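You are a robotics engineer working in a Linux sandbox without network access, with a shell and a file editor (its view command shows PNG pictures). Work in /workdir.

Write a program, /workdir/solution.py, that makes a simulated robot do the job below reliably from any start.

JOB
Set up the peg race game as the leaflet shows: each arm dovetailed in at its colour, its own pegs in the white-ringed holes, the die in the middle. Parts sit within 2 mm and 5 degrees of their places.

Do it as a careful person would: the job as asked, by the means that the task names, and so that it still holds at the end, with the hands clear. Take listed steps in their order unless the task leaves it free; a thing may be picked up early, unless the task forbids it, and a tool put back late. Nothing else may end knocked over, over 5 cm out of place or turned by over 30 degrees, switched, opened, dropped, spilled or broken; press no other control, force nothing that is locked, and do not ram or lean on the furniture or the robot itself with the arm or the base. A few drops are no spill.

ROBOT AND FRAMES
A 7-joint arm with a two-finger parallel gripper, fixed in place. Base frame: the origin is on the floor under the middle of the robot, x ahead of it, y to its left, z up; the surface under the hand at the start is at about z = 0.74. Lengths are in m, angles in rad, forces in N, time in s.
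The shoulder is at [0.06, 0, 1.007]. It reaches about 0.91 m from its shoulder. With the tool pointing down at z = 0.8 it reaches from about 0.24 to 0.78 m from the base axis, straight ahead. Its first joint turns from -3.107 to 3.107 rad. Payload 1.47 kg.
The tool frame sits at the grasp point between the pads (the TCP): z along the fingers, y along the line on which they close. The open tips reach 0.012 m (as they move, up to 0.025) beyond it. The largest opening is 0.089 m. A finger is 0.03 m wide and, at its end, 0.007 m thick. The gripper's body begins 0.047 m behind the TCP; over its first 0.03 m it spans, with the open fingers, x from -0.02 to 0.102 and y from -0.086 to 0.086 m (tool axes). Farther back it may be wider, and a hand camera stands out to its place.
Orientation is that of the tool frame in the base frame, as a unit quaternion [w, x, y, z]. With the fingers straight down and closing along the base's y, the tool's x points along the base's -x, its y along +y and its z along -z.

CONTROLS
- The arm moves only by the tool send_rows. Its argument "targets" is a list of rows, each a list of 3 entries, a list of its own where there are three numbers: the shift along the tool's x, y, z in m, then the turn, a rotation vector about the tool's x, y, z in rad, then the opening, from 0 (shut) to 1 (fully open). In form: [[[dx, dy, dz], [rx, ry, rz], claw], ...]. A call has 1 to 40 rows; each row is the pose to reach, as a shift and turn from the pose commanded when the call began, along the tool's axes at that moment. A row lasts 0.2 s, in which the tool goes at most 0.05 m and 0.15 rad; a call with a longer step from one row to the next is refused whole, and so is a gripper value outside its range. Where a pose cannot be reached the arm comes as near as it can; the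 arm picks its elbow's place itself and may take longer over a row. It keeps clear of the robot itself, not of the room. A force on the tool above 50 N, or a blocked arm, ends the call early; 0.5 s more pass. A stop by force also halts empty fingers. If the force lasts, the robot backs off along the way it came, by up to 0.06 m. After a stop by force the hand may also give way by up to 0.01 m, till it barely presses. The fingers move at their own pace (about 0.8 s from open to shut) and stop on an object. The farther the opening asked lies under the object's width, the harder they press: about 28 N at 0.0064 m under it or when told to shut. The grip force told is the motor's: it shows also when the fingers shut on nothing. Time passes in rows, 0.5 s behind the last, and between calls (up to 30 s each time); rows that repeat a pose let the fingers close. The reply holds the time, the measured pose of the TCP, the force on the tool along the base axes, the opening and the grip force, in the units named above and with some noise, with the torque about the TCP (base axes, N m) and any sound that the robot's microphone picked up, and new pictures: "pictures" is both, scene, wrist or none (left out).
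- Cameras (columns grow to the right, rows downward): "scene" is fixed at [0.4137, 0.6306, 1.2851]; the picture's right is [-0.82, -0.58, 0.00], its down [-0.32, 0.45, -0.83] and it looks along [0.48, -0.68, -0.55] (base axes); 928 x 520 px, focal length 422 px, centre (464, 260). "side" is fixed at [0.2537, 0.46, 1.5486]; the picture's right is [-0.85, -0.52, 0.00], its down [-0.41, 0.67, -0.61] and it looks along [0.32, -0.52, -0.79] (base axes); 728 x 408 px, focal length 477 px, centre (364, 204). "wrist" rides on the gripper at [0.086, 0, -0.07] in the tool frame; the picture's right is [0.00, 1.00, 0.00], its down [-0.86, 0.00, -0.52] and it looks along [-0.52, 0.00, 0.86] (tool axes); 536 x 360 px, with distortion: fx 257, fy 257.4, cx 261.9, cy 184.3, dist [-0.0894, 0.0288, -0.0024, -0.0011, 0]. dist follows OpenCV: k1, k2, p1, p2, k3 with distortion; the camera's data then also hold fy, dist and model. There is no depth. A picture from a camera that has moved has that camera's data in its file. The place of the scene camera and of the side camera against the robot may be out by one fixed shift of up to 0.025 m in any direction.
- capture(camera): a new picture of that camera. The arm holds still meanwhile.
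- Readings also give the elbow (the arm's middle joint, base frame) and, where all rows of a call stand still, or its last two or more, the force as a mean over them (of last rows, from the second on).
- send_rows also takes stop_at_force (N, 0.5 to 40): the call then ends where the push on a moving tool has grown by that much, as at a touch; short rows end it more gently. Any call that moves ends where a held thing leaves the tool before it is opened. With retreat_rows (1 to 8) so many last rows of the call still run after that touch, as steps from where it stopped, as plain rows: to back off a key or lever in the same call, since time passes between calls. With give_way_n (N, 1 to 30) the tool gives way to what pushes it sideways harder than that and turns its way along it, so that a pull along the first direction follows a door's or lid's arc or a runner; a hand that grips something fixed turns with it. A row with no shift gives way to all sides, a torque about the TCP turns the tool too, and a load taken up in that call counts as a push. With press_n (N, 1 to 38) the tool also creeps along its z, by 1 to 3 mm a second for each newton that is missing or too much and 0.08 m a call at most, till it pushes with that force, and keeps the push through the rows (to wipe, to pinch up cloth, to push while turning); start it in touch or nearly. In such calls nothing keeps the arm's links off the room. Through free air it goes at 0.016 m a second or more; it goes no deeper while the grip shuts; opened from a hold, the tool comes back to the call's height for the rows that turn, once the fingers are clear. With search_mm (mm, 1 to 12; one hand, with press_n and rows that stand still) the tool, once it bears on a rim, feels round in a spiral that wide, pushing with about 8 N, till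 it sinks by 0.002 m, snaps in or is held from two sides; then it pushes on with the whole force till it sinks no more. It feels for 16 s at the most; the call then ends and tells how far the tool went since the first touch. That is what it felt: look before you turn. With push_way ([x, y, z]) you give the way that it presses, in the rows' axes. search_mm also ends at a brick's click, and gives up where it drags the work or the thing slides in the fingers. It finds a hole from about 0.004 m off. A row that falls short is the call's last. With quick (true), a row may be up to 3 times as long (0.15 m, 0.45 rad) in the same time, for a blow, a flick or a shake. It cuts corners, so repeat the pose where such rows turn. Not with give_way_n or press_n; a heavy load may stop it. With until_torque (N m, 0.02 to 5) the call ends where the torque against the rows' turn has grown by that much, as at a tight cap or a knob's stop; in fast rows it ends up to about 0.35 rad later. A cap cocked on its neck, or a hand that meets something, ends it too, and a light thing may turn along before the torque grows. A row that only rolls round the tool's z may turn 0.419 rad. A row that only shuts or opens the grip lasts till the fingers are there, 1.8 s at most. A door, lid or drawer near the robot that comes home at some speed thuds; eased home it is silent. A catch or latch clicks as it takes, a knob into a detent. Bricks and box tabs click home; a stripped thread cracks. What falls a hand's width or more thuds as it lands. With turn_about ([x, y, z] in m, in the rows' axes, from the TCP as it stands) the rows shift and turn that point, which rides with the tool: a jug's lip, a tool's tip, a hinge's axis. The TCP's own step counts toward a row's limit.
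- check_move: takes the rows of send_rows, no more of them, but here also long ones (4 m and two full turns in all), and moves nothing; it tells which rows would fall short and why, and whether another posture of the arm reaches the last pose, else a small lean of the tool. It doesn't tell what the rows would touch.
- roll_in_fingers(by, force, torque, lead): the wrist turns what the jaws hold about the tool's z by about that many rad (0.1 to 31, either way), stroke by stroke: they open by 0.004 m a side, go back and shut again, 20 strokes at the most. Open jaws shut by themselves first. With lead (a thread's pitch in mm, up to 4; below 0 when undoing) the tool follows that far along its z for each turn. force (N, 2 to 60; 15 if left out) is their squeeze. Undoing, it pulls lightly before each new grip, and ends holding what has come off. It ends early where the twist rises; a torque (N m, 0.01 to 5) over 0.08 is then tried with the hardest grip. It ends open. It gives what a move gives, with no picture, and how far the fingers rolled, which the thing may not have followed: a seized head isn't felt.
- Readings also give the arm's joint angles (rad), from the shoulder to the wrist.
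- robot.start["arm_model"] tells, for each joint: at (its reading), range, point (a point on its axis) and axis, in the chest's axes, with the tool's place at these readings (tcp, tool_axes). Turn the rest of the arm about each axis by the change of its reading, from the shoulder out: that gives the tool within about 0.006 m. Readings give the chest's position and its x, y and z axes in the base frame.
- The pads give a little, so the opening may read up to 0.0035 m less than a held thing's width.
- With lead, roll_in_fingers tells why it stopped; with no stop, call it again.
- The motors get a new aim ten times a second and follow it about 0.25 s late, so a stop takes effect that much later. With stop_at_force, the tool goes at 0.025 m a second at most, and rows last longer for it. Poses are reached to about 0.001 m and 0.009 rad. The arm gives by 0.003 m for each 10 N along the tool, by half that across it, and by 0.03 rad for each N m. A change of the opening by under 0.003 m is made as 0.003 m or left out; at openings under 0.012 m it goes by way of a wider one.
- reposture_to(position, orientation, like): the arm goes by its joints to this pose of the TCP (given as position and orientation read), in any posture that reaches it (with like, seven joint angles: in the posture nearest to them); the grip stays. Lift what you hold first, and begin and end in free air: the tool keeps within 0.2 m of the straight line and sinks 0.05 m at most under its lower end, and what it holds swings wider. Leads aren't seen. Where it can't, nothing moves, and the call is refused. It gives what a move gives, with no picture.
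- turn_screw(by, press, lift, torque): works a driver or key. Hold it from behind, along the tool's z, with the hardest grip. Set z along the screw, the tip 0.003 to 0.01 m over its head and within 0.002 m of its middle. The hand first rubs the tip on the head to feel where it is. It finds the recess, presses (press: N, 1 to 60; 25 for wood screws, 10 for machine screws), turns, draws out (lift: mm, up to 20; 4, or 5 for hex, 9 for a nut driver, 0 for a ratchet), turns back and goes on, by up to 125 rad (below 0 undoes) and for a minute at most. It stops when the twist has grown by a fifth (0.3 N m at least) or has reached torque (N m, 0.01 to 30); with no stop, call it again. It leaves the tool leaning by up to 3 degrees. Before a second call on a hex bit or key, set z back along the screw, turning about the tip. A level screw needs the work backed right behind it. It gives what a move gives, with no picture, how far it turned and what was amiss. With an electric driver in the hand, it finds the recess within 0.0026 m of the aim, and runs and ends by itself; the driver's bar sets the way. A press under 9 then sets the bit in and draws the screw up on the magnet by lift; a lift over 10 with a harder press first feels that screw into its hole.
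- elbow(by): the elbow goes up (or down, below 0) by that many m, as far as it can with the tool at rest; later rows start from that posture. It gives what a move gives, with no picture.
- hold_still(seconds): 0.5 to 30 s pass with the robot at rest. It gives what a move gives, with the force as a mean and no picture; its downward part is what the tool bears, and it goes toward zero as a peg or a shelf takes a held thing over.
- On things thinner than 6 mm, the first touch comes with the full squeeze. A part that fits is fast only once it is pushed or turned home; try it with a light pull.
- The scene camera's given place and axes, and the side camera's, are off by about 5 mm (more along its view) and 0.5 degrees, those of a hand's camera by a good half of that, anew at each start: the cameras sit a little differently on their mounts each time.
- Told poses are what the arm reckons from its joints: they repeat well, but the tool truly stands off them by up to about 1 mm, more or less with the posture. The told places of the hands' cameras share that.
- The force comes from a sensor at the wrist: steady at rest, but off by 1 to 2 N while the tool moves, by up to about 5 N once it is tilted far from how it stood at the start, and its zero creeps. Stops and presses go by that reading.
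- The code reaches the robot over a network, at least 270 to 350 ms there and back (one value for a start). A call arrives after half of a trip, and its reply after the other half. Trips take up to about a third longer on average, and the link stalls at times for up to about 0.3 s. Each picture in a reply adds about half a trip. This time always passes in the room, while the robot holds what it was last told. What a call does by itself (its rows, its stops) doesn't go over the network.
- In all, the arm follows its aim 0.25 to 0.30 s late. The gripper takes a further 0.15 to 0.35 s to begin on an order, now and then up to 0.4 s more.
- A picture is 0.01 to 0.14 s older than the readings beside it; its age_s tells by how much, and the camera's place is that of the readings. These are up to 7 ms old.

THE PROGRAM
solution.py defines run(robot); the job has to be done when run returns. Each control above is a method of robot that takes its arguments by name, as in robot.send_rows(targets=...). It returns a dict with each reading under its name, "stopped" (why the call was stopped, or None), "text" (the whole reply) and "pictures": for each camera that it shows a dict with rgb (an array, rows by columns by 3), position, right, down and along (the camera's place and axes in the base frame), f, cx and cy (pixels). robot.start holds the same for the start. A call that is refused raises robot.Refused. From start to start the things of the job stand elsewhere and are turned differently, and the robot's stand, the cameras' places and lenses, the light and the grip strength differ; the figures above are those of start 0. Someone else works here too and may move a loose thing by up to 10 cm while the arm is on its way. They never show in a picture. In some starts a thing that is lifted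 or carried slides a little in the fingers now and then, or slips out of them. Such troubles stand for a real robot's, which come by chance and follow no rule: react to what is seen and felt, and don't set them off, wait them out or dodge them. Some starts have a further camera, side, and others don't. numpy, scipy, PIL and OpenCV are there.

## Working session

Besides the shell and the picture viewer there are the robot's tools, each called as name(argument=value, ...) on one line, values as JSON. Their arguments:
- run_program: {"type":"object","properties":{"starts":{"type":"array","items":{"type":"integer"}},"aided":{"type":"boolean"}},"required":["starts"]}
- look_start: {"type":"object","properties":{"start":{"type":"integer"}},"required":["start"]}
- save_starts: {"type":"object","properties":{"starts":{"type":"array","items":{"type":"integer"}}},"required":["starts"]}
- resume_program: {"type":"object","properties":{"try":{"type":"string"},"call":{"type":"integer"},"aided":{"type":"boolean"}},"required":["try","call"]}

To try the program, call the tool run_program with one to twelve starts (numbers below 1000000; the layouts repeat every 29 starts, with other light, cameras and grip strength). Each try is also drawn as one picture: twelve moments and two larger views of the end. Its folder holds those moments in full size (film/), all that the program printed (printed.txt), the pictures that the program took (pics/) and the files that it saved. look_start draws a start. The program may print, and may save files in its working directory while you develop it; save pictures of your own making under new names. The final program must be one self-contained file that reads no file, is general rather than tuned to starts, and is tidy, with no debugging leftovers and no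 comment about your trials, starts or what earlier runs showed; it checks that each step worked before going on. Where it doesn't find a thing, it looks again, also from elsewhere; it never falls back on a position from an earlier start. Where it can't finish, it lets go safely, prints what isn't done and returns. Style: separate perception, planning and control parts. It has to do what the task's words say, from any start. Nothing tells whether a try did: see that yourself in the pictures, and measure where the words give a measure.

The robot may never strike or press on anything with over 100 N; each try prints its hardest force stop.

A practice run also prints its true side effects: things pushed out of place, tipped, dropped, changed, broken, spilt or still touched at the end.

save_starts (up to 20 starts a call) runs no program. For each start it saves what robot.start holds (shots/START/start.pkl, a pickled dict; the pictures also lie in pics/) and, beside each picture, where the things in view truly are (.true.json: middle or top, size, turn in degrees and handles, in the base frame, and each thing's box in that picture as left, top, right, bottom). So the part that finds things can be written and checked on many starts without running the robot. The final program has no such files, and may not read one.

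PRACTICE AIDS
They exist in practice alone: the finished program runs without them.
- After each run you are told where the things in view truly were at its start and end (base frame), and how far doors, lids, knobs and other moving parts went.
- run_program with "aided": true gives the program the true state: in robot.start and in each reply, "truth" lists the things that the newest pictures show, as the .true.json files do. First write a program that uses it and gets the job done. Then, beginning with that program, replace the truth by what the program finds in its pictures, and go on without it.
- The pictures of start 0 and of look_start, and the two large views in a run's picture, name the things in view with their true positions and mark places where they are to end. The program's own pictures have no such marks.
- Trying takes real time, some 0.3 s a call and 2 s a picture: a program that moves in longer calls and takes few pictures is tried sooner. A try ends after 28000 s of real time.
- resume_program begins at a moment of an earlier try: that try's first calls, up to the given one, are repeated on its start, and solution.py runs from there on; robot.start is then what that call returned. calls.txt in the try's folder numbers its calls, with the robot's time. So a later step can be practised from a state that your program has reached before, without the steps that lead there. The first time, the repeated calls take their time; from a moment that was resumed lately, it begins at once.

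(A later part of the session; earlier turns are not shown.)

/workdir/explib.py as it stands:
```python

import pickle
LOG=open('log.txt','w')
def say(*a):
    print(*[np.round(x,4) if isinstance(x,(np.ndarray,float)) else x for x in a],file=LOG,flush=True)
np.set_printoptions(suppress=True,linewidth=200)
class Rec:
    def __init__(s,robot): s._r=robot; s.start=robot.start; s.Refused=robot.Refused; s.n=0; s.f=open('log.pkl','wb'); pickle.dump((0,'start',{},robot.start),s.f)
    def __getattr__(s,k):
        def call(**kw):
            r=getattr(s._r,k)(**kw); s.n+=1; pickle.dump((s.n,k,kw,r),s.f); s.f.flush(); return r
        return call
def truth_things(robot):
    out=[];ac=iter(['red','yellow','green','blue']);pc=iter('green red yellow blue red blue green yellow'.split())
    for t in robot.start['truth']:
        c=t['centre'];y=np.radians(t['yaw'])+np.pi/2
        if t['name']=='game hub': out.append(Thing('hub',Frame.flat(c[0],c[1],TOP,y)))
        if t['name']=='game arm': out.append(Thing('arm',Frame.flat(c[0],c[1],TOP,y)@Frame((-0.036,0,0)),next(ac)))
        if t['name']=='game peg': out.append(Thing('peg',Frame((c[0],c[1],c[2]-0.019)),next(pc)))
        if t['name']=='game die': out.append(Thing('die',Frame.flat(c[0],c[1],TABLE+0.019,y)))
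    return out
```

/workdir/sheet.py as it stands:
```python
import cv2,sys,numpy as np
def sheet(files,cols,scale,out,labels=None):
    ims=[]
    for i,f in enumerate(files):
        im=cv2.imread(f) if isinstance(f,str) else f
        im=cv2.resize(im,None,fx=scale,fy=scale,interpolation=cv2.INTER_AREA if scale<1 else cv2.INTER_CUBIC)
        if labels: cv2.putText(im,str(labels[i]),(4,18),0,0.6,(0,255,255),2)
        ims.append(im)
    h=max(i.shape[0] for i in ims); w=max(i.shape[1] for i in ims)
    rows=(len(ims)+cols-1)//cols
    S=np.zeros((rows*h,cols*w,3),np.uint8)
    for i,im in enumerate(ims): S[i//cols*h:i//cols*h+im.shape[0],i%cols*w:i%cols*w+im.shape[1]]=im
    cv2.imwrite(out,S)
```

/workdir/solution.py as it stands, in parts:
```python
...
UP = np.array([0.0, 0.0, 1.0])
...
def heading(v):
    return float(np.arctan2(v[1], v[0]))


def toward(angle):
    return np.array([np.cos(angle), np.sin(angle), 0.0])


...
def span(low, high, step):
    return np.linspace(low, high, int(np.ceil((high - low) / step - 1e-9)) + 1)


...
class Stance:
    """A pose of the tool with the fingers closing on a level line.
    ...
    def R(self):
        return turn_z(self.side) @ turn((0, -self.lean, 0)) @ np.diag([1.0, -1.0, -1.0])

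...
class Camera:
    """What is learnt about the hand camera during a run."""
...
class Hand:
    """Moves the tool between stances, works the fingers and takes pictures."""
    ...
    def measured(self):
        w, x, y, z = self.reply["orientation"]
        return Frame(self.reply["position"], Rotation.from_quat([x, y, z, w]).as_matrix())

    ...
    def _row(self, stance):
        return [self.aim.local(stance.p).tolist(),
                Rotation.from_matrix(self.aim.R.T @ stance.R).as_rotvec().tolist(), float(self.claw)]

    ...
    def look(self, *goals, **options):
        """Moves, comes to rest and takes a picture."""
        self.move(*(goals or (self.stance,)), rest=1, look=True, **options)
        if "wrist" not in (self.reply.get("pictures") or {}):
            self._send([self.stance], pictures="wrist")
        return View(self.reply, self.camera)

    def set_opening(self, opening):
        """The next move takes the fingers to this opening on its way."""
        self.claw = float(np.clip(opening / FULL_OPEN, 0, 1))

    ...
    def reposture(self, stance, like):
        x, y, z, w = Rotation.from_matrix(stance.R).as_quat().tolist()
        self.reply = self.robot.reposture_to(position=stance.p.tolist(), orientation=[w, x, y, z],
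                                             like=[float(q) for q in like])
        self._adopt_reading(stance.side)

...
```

```bash
cd /workdir && cat runs/008_start0/log.txt | sed -E 's/ +/ /g' | cut -c1-220; ls runs/008_start0/pics | grep png
```

```text
[ 0.068 -0.71 -0.14 2.686 -0.14 0.764 0.098]
3 cal err [ 0.2835 -2.0281 -0.1269] p [ 0.5376 -0.0643 0.8343] F [-0.2, 0.3, 0.1] open 0.0887 0.0 stop None
4 cal err [ 0.5991 -1.2593 0.2209] p [ 0.5037 -0.0404 0.8021] F [-0.5, 0.2, -0.5] open 0.0887 0.0 stop None
5 cal err [ 0.4 -2.3 0.2] p [ 0.5274 -0.0433 0.8282] F [0.1, 0.1, 0.1] open 0.0887 0.1 stop None
mount [-0.9139 -0.3897 3.1497 -6.0609 -1.7161 4.5211]
peg [0.543 0.271 0.74 ] [0.543 0.2706 0.74 ] 55 1.0
9 peg down err [ 1.6167 -1.6049 -0.8294] p [0.5347 0.2641 0.7828] F [-0.6, 0.2, -0.4] open 0.0304 0.1 stop None
peg [0.5431 0.2711 0.74 ] 39 0.78
10 grip err [ 1.5167 -1.8049 -0.8294] p [0.5346 0.2639 0.7828] F [-0.5, 0.5, -0.4] open 0.0139 27.8 stop None
in hand [-15.5392 -2.6331 41.2214] [-15.1143 -0.9392 41.513 ] 9 1.0
 hover [-0.3391 0.3997 4.6496] inh [-15.5918 -2.4594 41.1851] 10 0.9091 30 1.0 [ 0.5035 -0.2041 0.758 ] 47.2934
15 try err [-0.5364 -1.8102 0.5202] p [ 0.5557 -0.1591 0.7955] F [-0.5, 0.2, -0.5] open 0.0139 28.2 stop None
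 => OFF (0, 0) pre [-0.0391 -0.7003 1.9496] post [-0.6391 -0.7003 -5.2504] True
 hover [-0.0554 1.9272 4.2473] inh [-15.7291 -3.4543 41.0902] 15 0.9375 28 1.0 [ 0.5028 -0.205 0.758 ] 46.6693
19 try err [-0.3918 -1.483 0.3675] p [ 0.5559 -0.1607 0.7951] F [-0.3, 0.2, -0.5] open 0.0139 28.2 stop None
 => OFF (0, 0) pre [0.0446 0.4272 1.1473] post [-0.0554 0.3272 -5.6527] True
 hover [0.4896 1.9913 4.048 ] inh [-15.6479 -3.1276 41.1463] 13 1.0 32 1.0 [ 0.501 -0.2055 0.758 ] 45.0851
23 try err [-0.1022 -2.0917 -0.0844] p [ 0.5557 -0.1628 0.7946] F [-0.5, 0.2, -0.4] open 0.0139 28.0 stop None
 => OFF (0, 0.5) pre [0.6896 0.1913 1.148 ] post [ 0.2896 0.0913 -6.152 ] True
 hover [-0.4905 1.3015 3.7484] inh [-15.8302 -2.9705 41.0202] 8 0.8 32 1.0 [ 0.5 -0.2058 0.758 ] 44.0615
27 try err [-0.6927 -1.7903 -0.036 ] p [ 0.5556 -0.1643 0.7949] F [-0.5, 0.2, -0.4] open 0.0139 27.6 stop None
 => OFF (0, -0.5) pre [0.4095 0.2015 1.8484] post [ 0.2095 0.0015 -5.8516] True
 hover [0.0257 1.8017 4.3476] inh [-15.7036 -3.3349 41.1078] 13 0.9286 32 1.0 [ 0.4995 -0.2061 0.758 ] 43.2272
31 try err [-1.067 -2.2886 0.3115] p [ 0.5552 -0.1656 0.7949] F [-0.5, -0.2, -0.5] open 0.0139 28.4 stop None
 => OFF (0, 1) pre [0.1257 0.7017 1.2476] post [-0.0743 0.3017 -5.8524] True
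 hover [0.0865 2.3676 3.7473] inh [-15.8735 -3.4381 40.9903] 11 0.8462 26 1.0 [ 0.4986 -0.2064 0.758 ] 42.261
35 try err [0. 0. 0.] p [ 0.5556 -0.1688 0.8006] F [-0.5, 0.2, -0.6] open 0.0139 28.3 stop stopped in row 3: the force on the tool changed by as much as was asked; the commanded pose now lies on the row's line, as far al
 => OFF (0, -1) pre [-0.2135 -1.0324 1.3473] post [ 0.4865 -1.3324 -0.1527] False
 hover [0.3727 0.8475 3.9891] inh [-15.2279 -2.1796 41.4296] 12 1.0 26 1.0 [ 0.499 -0.2065 0.758 ] 42.2985
40 try err [-0.2079 0.1265 0.0479] p [ 0.5561 -0.1674 0.7949] F [-0.5, 0.1, -0.6] open 0.0139 27.4 stop None
 => OFF (0.5, 0) pre [ 0.4846 -0.5697 0.99 ] post [ 0.671 -0.9568 -5.9113] True
 hover [-0.1957 1.2847 3.891 ] inh [-15.5123 -2.7389 41.2361] 13 1.0 24 1.0 [ 0.4987 -0.2069 0.758 ] 41.2732
44 try err [-0.4036 -0.1888 0.1389] p [ 0.5556 -0.169 0.7951] F [-0.3, 0.0, -0.6] open 0.0139 27.4 stop None
 => OFF (-0.5, 0) pre [-0.7957 -0.2153 1.391 ] post [-0.3986 -0.3199 -5.7096] True
 hover [0.5348 1.2862 4.4922] inh [-15.1158 -2.5087 41.5058] 6 0.75 16 1.0 [ 0.498 -0.2083 0.758 ] 41.2739
48 try err [-0.5688 0.2974 0.1311] p [ 0.5559 -0.1698 0.7946] F [-0.5, 0.0, -0.5] open 0.0139 28.2 stop None
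 => OFF (1, 0) pre [1.5348 0.3862 1.0922] post [ 1.0191 -0.1049 -6.2101] True
 hover [0.0716 0.1634 3.6866] inh [-15.0638 -1.4784 41.5411] 16 1.0 24 1.0 [ 0.4976 -0.208 0.758 ] 39.9926
52 try err [-0.2972 0.2607 0.1177] p [ 0.5551 -0.17 0.7949] F [-0.6, 0.3, -0.7] open 0.0139 27.7 stop None
 => OFF (-1, 0) pre [-0.1284 0.5634 1.3866] post [-0.4288 0.059 -5.9133] True
 hover [-0.4807 0.0819 4.0869] inh [-15.0942 -1.5265 41.5204] 16 1.0 16 1.0 [ 0.4974 -0.2084 0.758 ] 39.9929
56 try err [-1.0779 0.0426 -0.1954] p [ 0.5548 -0.1688 0.7945] F [-0.5, 0.1, -0.9] open 0.0139 27.6 stop None
 => OFF (0, 1.5) pre [0.1188 1.4775 0.8869] post [-0.5951 1.5904 -6.313 ] True
 hover [0.9406 1.7927 3.8884] inh [-14.9733 -1.813 41.6026] 8 1.0 16 1.0 [ 0.4963 -0.2079 0.758 ] 39.994
60 try err [-0.8372 0.0353 0.093 ] p [ 0.5556 -0.1706 0.7949] F [-0.8, 0.2, -0.8] open 0.0139 28.4 stop None
 => OFF (1.5, 0) pre [ 1.9406 -0.6073 0.8884] post [ 1.5397 -0.4112 -5.9117] True
 hover [0.2367 0.3914 3.2882] inh [-15.1061 -1.8715 41.5123] 13 1.0 16 1.0 [ 0.4976 -0.2087 0.758 ] 39.9927
64 try err [-0.4005 0.4267 -0.5188] p [ 0.5543 -0.1706 0.795 ] F [-0.5, 0.2, -0.6] open 0.0139 27.6 stop None
 => OFF (-1.5, 0) pre [-0.9633 0.5914 1.2882] post [-1.2442 0.4034 -5.8329] True
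 hover [0.2506 2.349 4.2941] inh [-15.4207 -3.5554 41.2982] 13 0.9286 16 1.0 [ 0.4965 -0.2088 0.758 ] 39.9939
68 try err [-0.5499 0.1758 -0.3247] p [ 0.5539 -0.1712 0.7949] F [-0.8, 0.2, -0.8] open 0.0139 27.9 stop None
 => OFF (0, 2) pre [-0.4409 1.7324 1.3968] post [-0.3409 1.7324 -5.9032] True
 hover [-0.0804 0.5339 4.588 ] inh [-15.1186 -1.8199 41.5038] 11 0.9167 16 1.0 [ 0.496 -0.2091 0.758 ] 39.9946
72 try err [-0.8302 0.7097 -0.3367] p [ 0.5537 -0.1712 0.7943] F [-0.8, 0.2, -0.6] open 0.0139 27.8 stop None
 => OFF (0, 0) pre [-0.2804 0.3339 0.688 ] post [-0.1676 0.2167 -6.5116] True
74 home err [-0.9302 0.3097 2.1633] p [ 0.5536 -0.1716 0.7878] F [-1.4, 0.6, 3.3] open 0.0139 28.2 stop None
[-0.0002 -0.0003 -0.013 ]
000_scene.png
000_side.png
000_wrist.png
002_wrist.png
003_wrist.png
005_wrist.png
006_wrist.png
011_wrist.png
012_wrist.png
015_wrist.png
017_wrist.png
022_wrist.png
027_wrist.png
032_wrist.png
037_wrist.png
042_wrist.png
046_wrist.png
049_wrist.png
054_wrist.png
059_wrist.png
064_wrist.png
069_wrist.png
074_wrist.png
079_wrist.png
084_wrist.png
088_wrist.png
095_wrist.png
097_wrist.png
```

```bash
cd /workdir && python3 - <<'E'
from sheet import sheet
fs=['011','012','015','017','042','046','095','097']
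sheet([f'runs/008_start0/pics/{f}_wrist.png' for f in fs],3,1,'v/a.png',fs)
E
```

```text
(no output)
```

View /workdir/v/a.png

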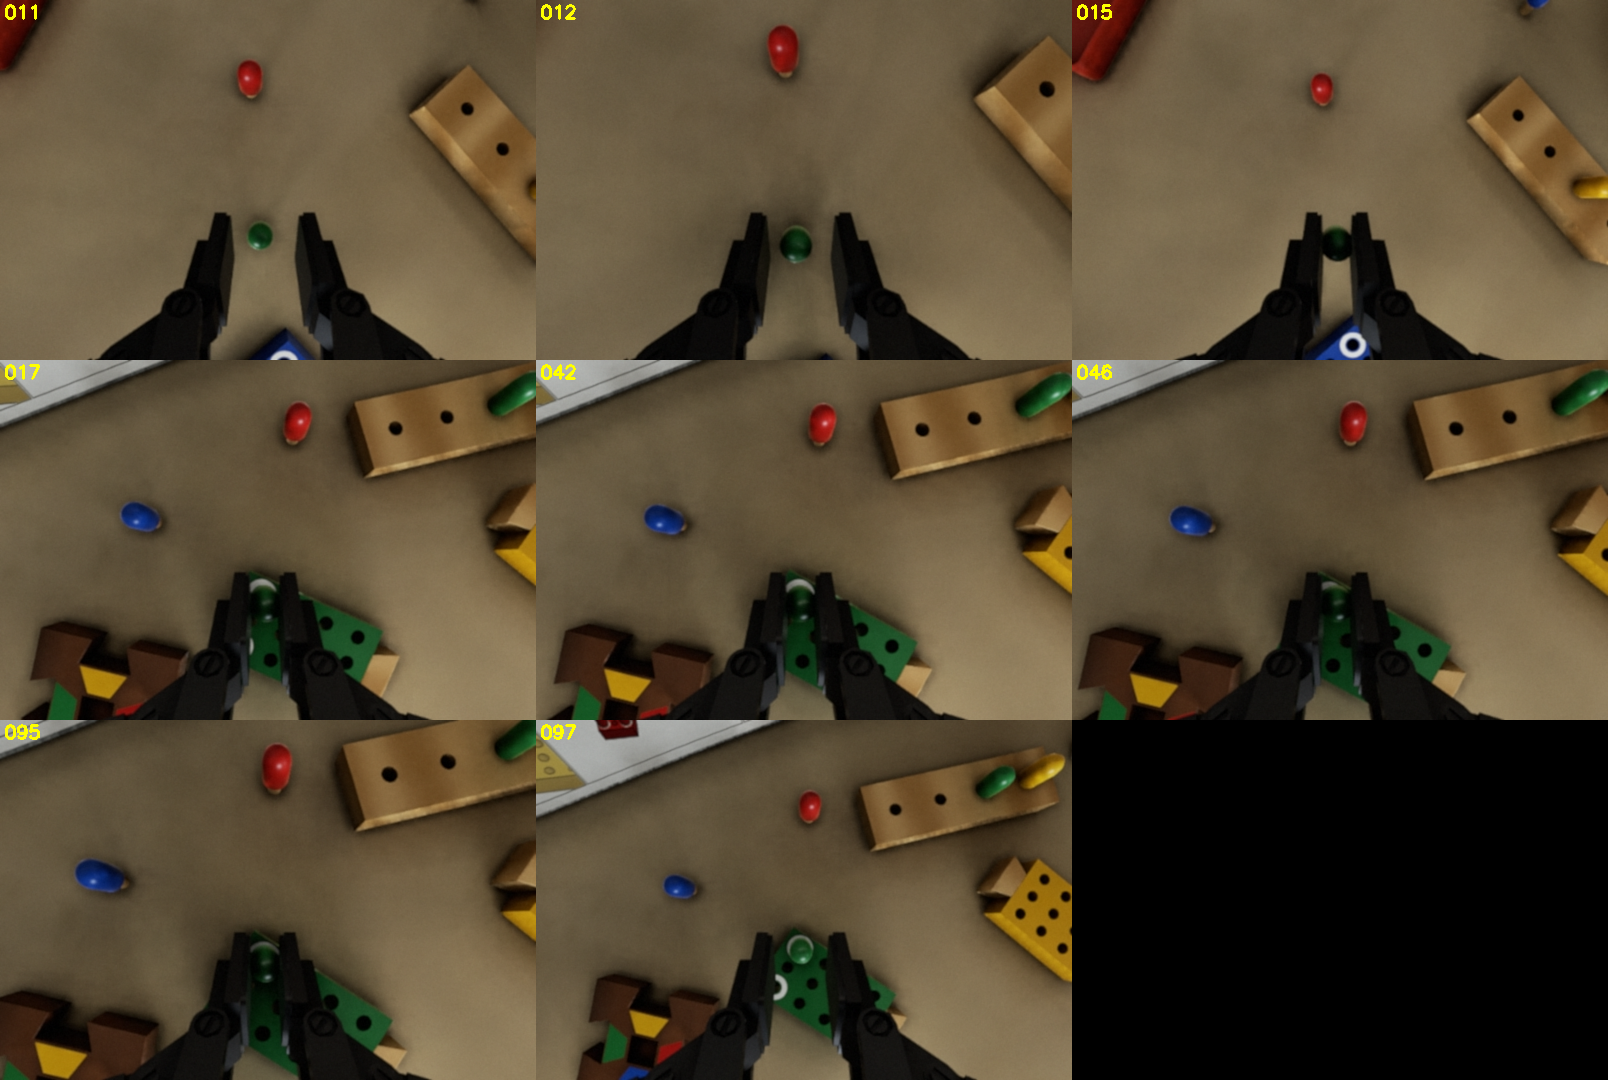

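```bash
cd /workdir && cat > exp6.py <<'E'
def run(robot):
    robot=Rec(robot); cam=Camera(); h=Hand(robot,cam)
    az0=heading(h.measured.p)
    def ring(az,far): return Stance(toward(az)*(0.58 if far else 0.42)+UP*1.0,az,0.72 if far else 0.4)
    s=ring(az0,False)
    h.reposture(s,[az0,-0.6,0,2.5,0,0.8,0]); h.stance,h.aim=s,s.frame
    h.set_opening(0.012)
    def arc(to,far):
        a=h.stance.side
        return [ring(x,far) for x in span(a,to,0.2)[1:]] or [ring(to,far)]
    def st(): say(robot.n,'err',(h.measured.p-h.aim.p)*1000,'rot',Rotation.from_matrix(h.measured.R@h.aim.R.T).as_rotvec()*1000,h.joints)
    T=[t['centre'] for t in robot.start['truth'] if t['name'].startswith('game')]
    mid=-0.785 if np.mean([heading(t) for t in T])<-0.45 else 0
    for k,az in enumerate(mid+0.42*np.arange(-3,4)):
        v=h.look(*arc(az,False)); st()
    for az in mid+0.42*(np.arange(3,-3,-1)-0.5):
        v=h.look(*arc(az,True)); st()
    for goals in ([Stance(toward(mid)*0.5+UP*0.85,mid,0)],[Stance(toward(mid)*0.5+UP*0.85,mid,0),Stance(toward(mid)*0.9+UP*0.85,mid,0),Stance(toward(mid)*0.5+UP*0.85,mid,0)],[Stance(toward(mid)*0.5+UP*0.85,mid+a,0) for a in (0,1.5,3,4)]):
        say(robot.check_move(targets=[h._row(g) for g in goals]))
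E
cat src/10* src/20* src/50* explib.py exp6.py > solution.py
```

```text
(no output)
```

run_program(starts=[31,34,37,38,41,48], aided=true)

```text
start 31: the program crashed; ended at 4 s after 1 calls; force stops 0; side effects: none; picture: runs/009_start31/film.png
truly, at the start (base frame, m): game hub middle [0.557, -0.028, 0.749], turned -145.0 degrees; game arm middle [0.507, 0.14, 0.749], turned -118.0 degrees; game arm middle [0.436, -0.4, 0.749], turned 94.0 degrees; game arm middle [0.45, -0.236, 0.749], turned 72.0 degrees; game arm middle [0.651, 0.315, 0.749], turned 121.0 degrees; game peg middle [0.871, 0.177, 0.759], turned 40.0 degrees; game peg middle [0.86, 0.126, 0.759], turned 68.0 degrees; game peg middle [0.694, 0.146, 0.764], turned -92.0 degrees; game peg middle [0.677, 0.04, 0.759], turned -109.0 degrees; game peg middle [0.653, -0.355, 0.759], turned 108.0 degrees; game peg middle [0.708, -0.26, 0.764], turned -91.0 degrees; game peg middle [0.695, -0.401, 0.759], turned 90.0 degrees; game peg middle [0.653, -0.287, 0.759], turned -174.0 degrees; game die middle [0.51, -0.538, 0.749], turned -4.0 degrees
truly, at the end (base frame, m): game hub middle [0.557, -0.028, 0.749], turned -145.0 degrees; game arm middle [0.507, 0.14, 0.749], turned -118.0 degrees; game arm middle [0.436, -0.4, 0.749], turned 94.0 degrees; game arm middle [0.45, -0.236, 0.749], turned 72.0 degrees; game arm middle [0.651, 0.315, 0.749], turned 121.0 degrees; game peg middle [0.871, 0.177, 0.759], turned 40.0 degrees; game peg middle [0.86, 0.126, 0.759], turned 68.0 degrees; game peg middle [0.694, 0.146, 0.764], turned -92.0 degrees; game peg middle [0.677, 0.04, 0.759], turned -109.0 degrees; game peg middle [0.653, -0.355, 0.759], turned 108.0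 degrees; game peg middle [0.708, -0.26, 0.764], turned -91.0 degrees; game peg middle [0.695, -0.401, 0.759], turned 90.0 degrees; game peg middle [0.653, -0.287, 0.759], turned -174.0 degrees; game die middle [0.51, -0.538, 0.749], turned -4.0 degrees
Traceback (most recent call last):
  File "solution.py", line 722, in run
    v=h.look(*arc(az,False)); st()
              ~~~^^^^^^^^^^
  File "solution.py", line 717, in arc
    return [ring(x,far) for x in span(a,to,0.2)[1:]] or [ring(to,far)]
                                 ~~~~^^^^^^^^^^
  File "solution.py", line 56, in span
    return np.linspace(low, high, int(np.ceil((high - low) / step - 1e-9)) + 1)
           ~~~~~~~~~~~^^^^^^^^^^^^^^^^^^^^^^^^^^^^^^^^^^^^^^^^^^^^^^^^^^^^^^^^^
ValueError: Number of samples, -1, must be non-negative.

start 34: the program crashed; ended at 3 s after 1 calls; force stops 0; side effects: none; picture: runs/009_start34/film.png
truly, at the start (base frame, m): game hub middle [0.44, -0.359, 0.749], turned -65.0 degrees; game arm middle [0.565, -0.07, 0.749], turned -124.0 degrees; game arm middle [0.229, -0.46, 0.749], turned -133.0 degrees; game arm middle [0.268, -0.369, 0.749], turned -162.0 degrees; game arm middle [0.68, -0.011, 0.749], turned 27.0 degrees; game peg middle [0.874, -0.176, 0.759], turned 71.0 degrees; game peg middle [0.613, -0.229, 0.759], turned 96.0 degrees; game peg middle [0.741, -0.3, 0.748], turned 52.0 degrees; game peg middle [0.633, -0.363, 0.759], turned 94.0 degrees; game peg middle [0.498, -0.449, 0.759], turned -94.0 degrees; game peg middle [0.431, -0.528, 0.764], turned -136.0 degrees; game peg middle [0.423, -0.637, 0.759], turned 80.0 degrees; game peg middle [0.355, -0.66, 0.759], turned 71.0 degrees; game die middle [0.306, -0.59, 0.749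], turned -140.0 degrees; peg block middle [0.418, -0.54, 0.749], turned -136.0 degrees
truly, at the end (base frame, m): game hub middle [0.44, -0.359, 0.749], turned -65.0 degrees; game arm middle [0.565, -0.07, 0.749], turned -124.0 degrees; game arm middle [0.229, -0.46, 0.749], turned -133.0 degrees; game arm middle [0.268, -0.369, 0.749], turned -162.0 degrees; game arm middle [0.68, -0.011, 0.749], turned 27.0 degrees; game peg middle [0.874, -0.176, 0.759], turned 71.0 degrees; game peg middle [0.613, -0.229, 0.759], turned 96.0 degrees; game peg middle [0.741, -0.3, 0.748], turned 52.0 degrees; game peg middle [0.633, -0.363, 0.759], turned 94.0 degrees; game peg middle [0.498, -0.449, 0.759], turned -94.0 degrees; game peg middle [0.431, -0.528, 0.764], turned -136.0 degrees; game peg middle [0.423, -0.637, 0.759], turned 80.0 degrees; game peg middle [0.355, -0.66, 0.759], turned 71.0 degrees; game die middle [0.306, -0.59, 0.749], turned -140.0 degrees; peg block middle [0.418, -0.54, 0.749], turned -136.0 degrees
Traceback (most recent call last):
  File "solution.py", line 722, in run
    v=h.look(*arc(az,False)); st()
              ~~~^^^^^^^^^^
  File "solution.py", line 717, in arc
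    return [ring(x,far) for x in span(a,to,0.2)[1:]] or [ring(to,far)]
                                 ~~~~^^^^^^^^^^
  File "solution.py", line 56, in span
    return np.linspace(low, high, int(np.ceil((high - low) / step - 1e-9)) + 1)
           ~~~~~~~~~~~^^^^^^^^^^^^^^^^^^^^^^^^^^^^^^^^^^^^^^^^^^^^^^^^^^^^^^^^^
ValueError: Number of samples, -2, must be non-negative.

start 37: the program crashed; ended at 4 s after 1 calls; force stops 0; side effects: none; picture: runs/009_start37/film.png
truly, at the start (base frame, m): game hub middle [0.582, 0.091, 0.749], turned 179.0 degrees; game arm middle [0.436, 0.197, 0.749], turned -98.0 degrees; game arm middle [0.421, -0.259, 0.749], turned -4.0 degrees; game arm middle [0.542, -0.068, 0.749], turned -5.0 degrees; game arm middle [0.422, 0.302, 0.749], turned -141.0 degrees; game peg middle [0.673, 0.359, 0.747], turned -17.0 degrees; game peg middle [0.562, 0.268, 0.759], turned 122.0 degrees; game peg middle [0.781, 0.285, 0.759], turned 170.0 degrees; game peg middle [0.72, 0.247, 0.759], turned 152.0 degrees; game peg middle [0.549, -0.281, 0.759], turned 116.0 degrees; game peg middle [0.637, -0.166, 0.759], turned -95.0 degrees; game peg middle [0.598, -0.374, 0.759], turned 25.0 degrees; game peg middle [0.561, -0.328, 0.759], turned 75.0 degrees; game die middle [0.553, -0.485, 0.749], turned -35.0 degrees; peg block middle [0.667, 0.236, 0.749], turned -93.0 degrees; game leaflet middle [0.832, -0.027, 0.873], turned -94.0 degrees
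truly, at the end (base frame, m): game hub middle [0.582, 0.091, 0.749], turned 179.0 degrees; game arm middle [0.436, 0.197, 0.749], turned -98.0 degrees; game arm middle [0.421, -0.259, 0.749], turned -4.0 degrees; game arm middle [0.542, -0.068, 0.749], turned -5.0 degrees; game arm middle [0.422, 0.302, 0.749], turned -141.0 degrees; game peg middle [0.673, 0.359, 0.747], turned -17.0 degrees; game peg middle [0.562, 0.268, 0.759], turned 122.0 degrees; game peg middle [0.781, 0.285, 0.759], turned 170.0 degrees; game peg middle [0.72, 0.247, 0.759], turned 152.0 degrees; game peg middle [0.549, -0.281, 0.759], turned 116.0 degrees; game peg middle [0.637, -0.166, 0.759], turned -95.0 degrees; game peg middle [0.598, -0.374, 0.759], turned 25.0 degrees; game peg middle [0.561, -0.328, 0.759], turned 75.0 degrees; game die middle [0.553, -0.485, 0.749], turned -35.0 degrees; peg block middle [0.667, 0.236, 0.749], turned -93.0 degrees; game leaflet middle [0.832, -0.027, 0.873], turned -94.0 degrees
Traceback (most recent call last):
  File "solution.py", line 722, in run
    v=h.look(*arc(az,False)); st()
              ~~~^^^^^^^^^^
  File "solution.py", line 717, in arc
    return [ring(x,far) for x in span(a,to,0.2)[1:]] or [ring(to,far)]
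                                 ~~~~^^^^^^^^^^
  File "solution.py", line 56, in span
    return np.linspace(low, high, int(np.ceil((high - low) / step - 1e-9)) + 1)
           ~~~~~~~~~~~^^^^^^^^^^^^^^^^^^^^^^^^^^^^^^^^^^^^^^^^^^^^^^^^^^^^^^^^^
ValueError: Number of samples, -5, must be non-negative.

start 38: the program crashed; ended at 4 s after 1 calls; force stops 0; side effects: none; picture: runs/009_start38/film.png
truly, at the start (base frame, m): game hub middle [0.607, 0.006, 0.749], turned -58.0 degrees; game arm middle [0.434, 0.244, 0.749], turned -39.0 degrees; game arm middle [0.369, -0.205, 0.749], turned 173.0 degrees; game arm middle [0.356, -0.045, 0.749], turned 34.0 degrees; game arm middle [0.462, 0.365, 0.749], turned -70.0 degrees; game peg middle [0.73, 0.371, 0.759], turned -117.0 degrees; game peg middle [0.502, 0.493, 0.759], turned 149.0 degrees; game peg middle [0.604, 0.321, 0.759], turned 158.0 degrees; game peg middle [0.772, 0.349, 0.759], turned 161.0 degrees; game peg middle [0.546, -0.099, 0.759], turned -38.0 degrees; game peg middle [0.729, -0.027, 0.759], turned 90.0 degrees; game peg middle [0.528, -0.168, 0.759], turned -149.0 degrees; game peg middle [0.636, -0.279, 0.759], turned -84.0 degrees; game die middle [0.575, -0.219, 0.749], turned 9.0 degrees; peg block middle [0.645, 0.36, 0.749], turned -90.0 degrees
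truly, at the end (base frame, m): game hub middle [0.607, 0.006, 0.749], turned -58.0 degrees; game arm middle [0.434, 0.244, 0.749], turned -39.0 degrees; game arm middle [0.369, -0.205, 0.749], turned 173.0 degrees; game arm middle [0.356, -0.045, 0.749], turned 34.0 degrees; game arm middle [0.462, 0.365, 0.749], turned -70.0 degrees; game peg middle [0.73, 0.371, 0.759], turned -117.0 degrees; game peg middle [0.502, 0.493, 0.759], turned 149.0 degrees; game peg middle [0.604, 0.321, 0.759], turned 158.0 degrees; game peg middle [0.772, 0.349, 0.759], turned 161.0 degrees; game peg middle [0.546, -0.099, 0.759], turned -38.0 degrees; game peg middle [0.729, -0.027, 0.759], turned 90.0 degrees; game peg middle [0.528, -0.168, 0.759], turned -149.0 degrees; game peg middle [0.636, -0.279, 0.759], turned -84.0 degrees; game die middle [0.575, -0.219, 0.749], turned 9.0 degrees; peg block middle [0.645, 0.36, 0.749], turned -90.0 degrees
Traceback (most recent call last):
  File "solution.py", line 722, in run
    v=h.look(*arc(az,False)); st()
              ~~~^^^^^^^^^^
  File "solution.py", line 717, in arc
    return [ring(x,far) for x in span(a,to,0.2)[1:]] or [ring(to,far)]
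                                 ~~~~^^^^^^^^^^
  File "solution.py", line 56, in span
    return np.linspace(low, high, int(np.ceil((high - low) / step - 1e-9)) + 1)
           ~~~~~~~~~~~^^^^^^^^^^^^^^^^^^^^^^^^^^^^^^^^^^^^^^^^^^^^^^^^^^^^^^^^^
ValueError: Number of samples, -6, must be non-negative.

start 41: the program crashed; ended at 4 s after 1 calls; force stops 0; side effects: none; picture: runs/009_start41/film.png
truly, at the start (base frame, m): game hub middle [0.629, -0.087, 0.749], turned 144.0 degrees; game arm middle [0.44, 0.097, 0.749], turned -28.0 degrees; game arm middle [0.506, -0.386, 0.749], turned -109.0 degrees; game arm middle [0.53, -0.207, 0.749], turned -76.0 degrees; game arm middle [0.548, 0.227, 0.749], turned 2.0 degrees; game peg middle [0.747, 0.25, 0.759], turned 127.0 degrees; game peg middle [0.6, 0.314, 0.759], turned 158.0 degrees; game peg middle [0.711, 0.06, 0.759], turned 156.0 degrees; game peg middle [0.731, -0.013, 0.759], turned 176.0 degrees; game peg middle [0.722, -0.244, 0.747], turned -103.0 degrees; game peg middle [0.664, -0.192, 0.759], turned 96.0 degrees; game peg middle [0.729, -0.386, 0.759], turned -173.0 degrees; game peg middle [0.716, -0.295, 0.759], turned -20.0 degrees; game die middle [0.645, -0.522, 0.749], turned 40.0 degrees; peg block middle [0.67, -0.301, 0.749], turned -89.0 degrees; peg block middle [0.645, 0.21, 0.749], turned -90.0 degrees
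truly, at the end (base frame, m): game hub middle [0.629, -0.087, 0.749], turned 144.0 degrees; game arm middle [0.44, 0.097, 0.749], turned -28.0 degrees; game arm middle [0.506, -0.386, 0.749], turned -109.0 degrees; game arm middle [0.53, -0.207, 0.749], turned -76.0 degrees; game arm middle [0.548, 0.227, 0.749], turned 2.0 degrees; game peg middle [0.747, 0.25, 0.759], turned 127.0 degrees; game peg middle [0.6, 0.314, 0.759], turned 158.0 degrees; game peg middle [0.711, 0.06, 0.759], turned 156.0 degrees; game peg middle [0.731, -0.013, 0.759], turned 176.0 degrees; game peg middle [0.722, -0.244, 0.747], turned -103.0 degrees; game peg middle [0.664, -0.192, 0.759], turned 96.0 degrees; game peg middle [0.729, -0.386, 0.759], turned -173.0 degrees; game peg middle [0.716, -0.295, 0.759], turned -20.0 degrees; game die middle [0.645, -0.522, 0.749], turned 40.0 degrees; peg block middle [0.67, -0.301, 0.749], turned -89.0 degrees; peg block middle [0.645, 0.21, 0.749], turned -90.0 degrees
Traceback (most recent call last):
  File "solution.py", line 722, in run
    v=h.look(*arc(az,False)); st()
              ~~~^^^^^^^^^^
  File "solution.py", line 717, in arc
    return [ring(x,far) for x in span(a,to,0.2)[1:]] or [ring(to,far)]
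                                 ~~~~^^^^^^^^^^
  File "solution.py", line 56, in span
    return np.linspace(low, high, int(np.ceil((high - low) / step - 1e-9)) + 1)
           ~~~~~~~~~~~^^^^^^^^^^^^^^^^^^^^^^^^^^^^^^^^^^^^^^^^^^^^^^^^^^^^^^^^^
ValueError: Number of samples, -4, must be non-negative.

start 48: the program crashed; ended at 4 s after 1 calls; force stops 0; side effects: none; picture: runs/009_start48/film.png
truly, at the start (base frame, m): game hub middle [0.643, -0.415, 0.749], turned -107.0 degrees; game arm middle [0.42, -0.215, 0.749], turned -76.0 degrees; game arm middle [0.23, -0.537, 0.749], turned -130.0 degrees; game arm middle [0.498, -0.437, 0.749], turned -119.0 degrees; game arm middle [0.599, -0.171, 0.749], turned 27.0 degrees; game peg middle [0.699, -0.149, 0.759], turned 93.0 degrees; game peg middle [0.748, -0.122, 0.759], turned 3.0 degrees; game peg middle [0.651, -0.283, 0.759], turned -36.0 degrees; game peg middle [0.788, -0.337, 0.759], turned -30.0 degrees; game peg middle [0.505, -0.538, 0.759], turned 43.0 degrees; game peg middle [0.459, -0.514, 0.759], turned 107.0 degrees; game peg middle [0.33, -0.596, 0.759], turned 126.0 degrees; game peg middle [0.466, -0.733, 0.747], turned -134.0 degrees; game die middle [0.256, -0.627, 0.749], turned 25.0 degrees; peg block middle [0.418, -0.689, 0.749], turned -135.0 degrees
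truly, at the end (base frame, m): game hub middle [0.643, -0.415, 0.749], turned -107.0 degrees; game arm middle [0.42, -0.215, 0.749], turned -76.0 degrees; game arm middle [0.23, -0.537, 0.749], turned -130.0 degrees; game arm middle [0.498, -0.437, 0.749], turned -119.0 degrees; game arm middle [0.599, -0.171, 0.749], turned 27.0 degrees; game peg middle [0.699, -0.149, 0.759], turned 93.0 degrees; game peg middle [0.748, -0.122, 0.759], turned 3.0 degrees; game peg middle [0.651, -0.283, 0.759], turned -36.0 degrees; game peg middle [0.788, -0.337, 0.759], turned -30.0 degrees; game peg middle [0.505, -0.538, 0.759], turned 43.0 degrees; game peg middle [0.459, -0.514, 0.759], turned 107.0 degrees; game peg middle [0.33, -0.596, 0.759], turned 126.0 degrees; game peg middle [0.466, -0.733, 0.747], turned -134.0 degrees; game die middle [0.256, -0.627, 0.749], turned 25.0 degrees
Traceback (most recent call last):
  File "solution.py", line 722, in run
    v=h.look(*arc(az,False)); st()
              ~~~^^^^^^^^^^
  File "solution.py", line 717, in arc
    return [ring(x,far) for x in span(a,to,0.2)[1:]] or [ring(to,far)]
                                 ~~~~^^^^^^^^^^
  File "solution.py", line 56, in span
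    return np.linspace(low, high, int(np.ceil((high - low) / step - 1e-9)) + 1)
           ~~~~~~~~~~~^^^^^^^^^^^^^^^^^^^^^^^^^^^^^^^^^^^^^^^^^^^^^^^^^^^^^^^^^
ValueError: Number of samples, -5, must be non-negative.
```

```bash
cd /workdir && sed -i 's|int(np.ceil((high - low) / step - 1e-9)) + 1|int(np.ceil(abs(high - low) / step - 1e-9)) + 1|' src/10_model.py && rm -rf runs/009* && cat src/10* src/20* src/50* explib.py exp6.py > solution.py
```

```text
(no output)
```

run_program(starts=[31], aided=true)

```text
start 31: the program ran to its end; ended at 40 s after 17 calls; force stops 0; side effects: none; picture: runs/010_start31/film.png
truly, at the start (base frame, m): game hub middle [0.557, -0.028, 0.749], turned -145.0 degrees; game arm middle [0.507, 0.14, 0.749], turned -118.0 degrees; game arm middle [0.436, -0.4, 0.749], turned 94.0 degrees; game arm middle [0.45, -0.236, 0.749], turned 72.0 degrees; game arm middle [0.651, 0.315, 0.749], turned 121.0 degrees; game peg middle [0.871, 0.177, 0.759], turned 40.0 degrees; game peg middle [0.86, 0.126, 0.759], turned 68.0 degrees; game peg middle [0.694, 0.146, 0.764], turned -92.0 degrees; game peg middle [0.677, 0.04, 0.759], turned -109.0 degrees; game peg middle [0.653, -0.355, 0.759], turned 108.0 degrees; game peg middle [0.708, -0.26, 0.764], turned -91.0 degrees; game peg middle [0.695, -0.401, 0.759], turned 90.0 degrees; game peg middle [0.653, -0.287, 0.759], turned -174.0 degrees; game die middle [0.51, -0.538, 0.749], turned -4.0 degrees
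truly, at the end (base frame, m): game hub middle [0.557, -0.028, 0.749], turned -145.0 degrees; game arm middle [0.507, 0.14, 0.749], turned -118.0 degrees; game arm middle [0.436, -0.4, 0.749], turned 94.0 degrees; game arm middle [0.45, -0.236, 0.749], turned 72.0 degrees; game arm middle [0.651, 0.315, 0.749], turned 121.0 degrees; game peg middle [0.871, 0.177, 0.759], turned 40.0 degrees; game peg middle [0.86, 0.126, 0.759], turned 68.0 degrees; game peg middle [0.694, 0.146, 0.764], turned -92.0 degrees; game peg middle [0.677, 0.04, 0.759], turned -109.0 degrees; game peg middle [0.653, -0.355, 0.759], turned 108.0 degrees; game peg middle [0.708, -0.26, 0.764], turned -91.0 degrees; game peg middle [0.695, -0.401, 0.759], turned 90.0 degrees; game peg middle [0.653, -0.287, 0.759], turned -174.0 degrees; game die middle [0.51, -0.538, 0.749], turned -4.0 degrees
```

```bash
cd /workdir && cat runs/*_start31/log.txt | sed -E 's/ +/ /g' | cut -c1-900
```

```text
2 err [-0.2431 -0.0221 0.1 ] rot [-3.7486 1.6328 0.209 ] [-1.14 -0.538 -0.271 2.569 -0.129 0.696 -0.059]
3 err [ 0.1656 0.3501 -0.3 ] rot [ 2.0894 4.2747 -0.9544] [-0.876 -0.613 -0.094 2.63 -0.012 0.728 -0.117]
4 err [0.3026 0.4594 0.1 ] rot [ 1.6361 2.4541 -1.0899] [-0.564 -0.681 0.059 2.672 0.108 0.756 -0.152]
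5 err [ 0. 0.2 -0.2] rot [-1.5628 -0.6746 -2.3575] [-0.262 -0.728 0.241 2.686 0.251 0.778 -0.19 ]
6 err [-0.0974 0.5406 0.3 ] rot [-2.6545 -2.1772 0.9449] [ 0.04 -0.744 0.421 2.66 0.391 0.803 -0.227]
7 err [-0.4344 0.2499 0. ] rot [ 3.6241 -1.7622 -2.9111] [ 0.342 -0.73 0.576 2.609 0.504 0.81 -0.251]
8 err [-0.1431 0.3221 -0.1 ] rot [ 3.6425 -0.8719 -2.349 ] [ 0.6 -0.707 0.738 2.536 0.613 0.82 -0.304]
9 err [ 0.6088 -0.4055 0.3 ] rot [-0.075 1.8739 0.2866] [ 0.077 -0.195 1.1 2.372 0.354 0.154 -0.148]
10 err [ 0.144 -0.304 -0.4 ] rot [1.501 0.4862 0.5522] [-0.099 -0.225 0.841 2.438 0.436 0.152 -0.248]
11 err [-0.5579 -0.1067 0.1 ] rot [-0.9686 4.4758 1.8746] [-0.302 -0.229 0.576 2.477 0.394 0.155 -0.269]
12 err [ 0.1421 -0.2933 0.4 ] rot [4.7593 0.3098 4.0994] [-0.55 -0.206 0.353 2.477 0.394 0.148 -0.34 ]
13 err [-0.856 0.004 -0.7 ] rot [2.7662 3.7742 2.7106] [-0.785 -0.159 0.113 2.445 0.312 0.145 -0.333]
14 err [ 0.5088 0.3055 -0.1 ] rot [-1.5446 2.8117 -0.8962] [-0.998 -0.094 -0.126 2.379 0.262 0.145 -0.325]
{'stopped': None, 'text': 'every row is in reach', 'every row is in reach': '', 'truth': [{'name': 'game hub', 'centre': [0.557, -0.028, 0.749], 'size': [0.09, 0.09, 0.018], 'yaw': -145.0, 'tilt': 0, 'foot_top_z': [0.74, 0.758]}, {'name': 'game arm', 'centre': [0.507, 0.14, 0.749], 'size': [0.052, 0.104, 0.018], 'yaw': -118.0, 'tilt': 0, 'foot_top_z': [0.74, 0.758]}, {'name': 'game arm', 'centre': [0.436, -0.4, 0.749], 'size': [0.052, 0.104, 0.018], 'yaw': 94.0, 'tilt': 0, 'foot_top_z': [0.74, 0.758]}, {'name': 'game arm', 'centre': [0.45, -0.236, 0.749], 'size': [0.052, 0.104, 0.018], 'yaw': 72.0, 'tilt': 0, 'foot_top_z': [0.74, 0.758]}, {'name': 'game arm', 'centre': [0.651, 0.315, 0.749], 'size': [0.052, 0.104, 0.018], 'yaw': 121.0, 'tilt': 0, 'foot_top_z': [0.74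, 0.758]}, {'name': 'game peg', 'centre': [0.871, 0.177, 0.759], 'size': [0.015, 0.015, 0.038], 'yaw': 40.0, 'tilt': 0, 'foo
{'stopped': None, 'text': 'would fall short: row 2, 3 (row 2: the arm is stretched; short by 0.122 m and 0.0 rad; another posture of the arm reaches the last pose)', 'would fall short': 'row 2, 3 (row 2: the arm is stretched; short by 0.122 m and 0.0 rad; another posture of the arm reaches the last pose)', 'truth': [{'name': 'game hub', 'centre': [0.557, -0.028, 0.749], 'size': [0.09, 0.09, 0.018], 'yaw': -145.0, 'tilt': 0, 'foot_top_z': [0.74, 0.758]}, {'name': 'game arm', 'centre': [0.507, 0.14, 0.749], 'size': [0.052, 0.104, 0.018], 'yaw': -118.0, 'tilt': 0, 'foot_top_z': [0.74, 0.758]}, {'name': 'game arm', 'centre': [0.436, -0.4, 0.749], 'size': [0.052, 0.104, 0.018], 'yaw': 94.0, 'tilt': 0, 'foot_top_z': [0.74, 0.758]}, {'name': 'game arm', 'centre': [0.45, -0.236, 0.749], 'size': [0.052, 0.104, 0.018], 'yaw': 72.0, 'tilt': 0, 'foot_top_z': [0.74, 0.758]}, {'name': 'game arm', 'cen
{'stopped': None, 'text': 'every row is in reach', 'every row is in reach': '', 'truth': [{'name': 'game hub', 'centre': [0.557, -0.028, 0.749], 'size': [0.09, 0.09, 0.018], 'yaw': -145.0, 'tilt': 0, 'foot_top_z': [0.74, 0.758]}, {'name': 'game arm', 'centre': [0.507, 0.14, 0.749], 'size': [0.052, 0.104, 0.018], 'yaw': -118.0, 'tilt': 0, 'foot_top_z': [0.74, 0.758]}, {'name': 'game arm', 'centre': [0.436, -0.4, 0.749], 'size': [0.052, 0.104, 0.018], 'yaw': 94.0, 'tilt': 0, 'foot_top_z': [0.74, 0.758]}, {'name': 'game arm', 'centre': [0.45, -0.236, 0.749], 'size': [0.052, 0.104, 0.018], 'yaw': 72.0, 'tilt': 0, 'foot_top_z': [0.74, 0.758]}, {'name': 'game arm', 'centre': [0.651, 0.315, 0.749], 'size': [0.052, 0.104, 0.018], 'yaw': 121.0, 'tilt': 0, 'foot_top_z': [0.74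, 0.758]}, {'name': 'game peg', 'centre': [0.871, 0.177, 0.759], 'size': [0.015, 0.015, 0.038], 'yaw': 40.0, 'tilt': 0, 'foo
```

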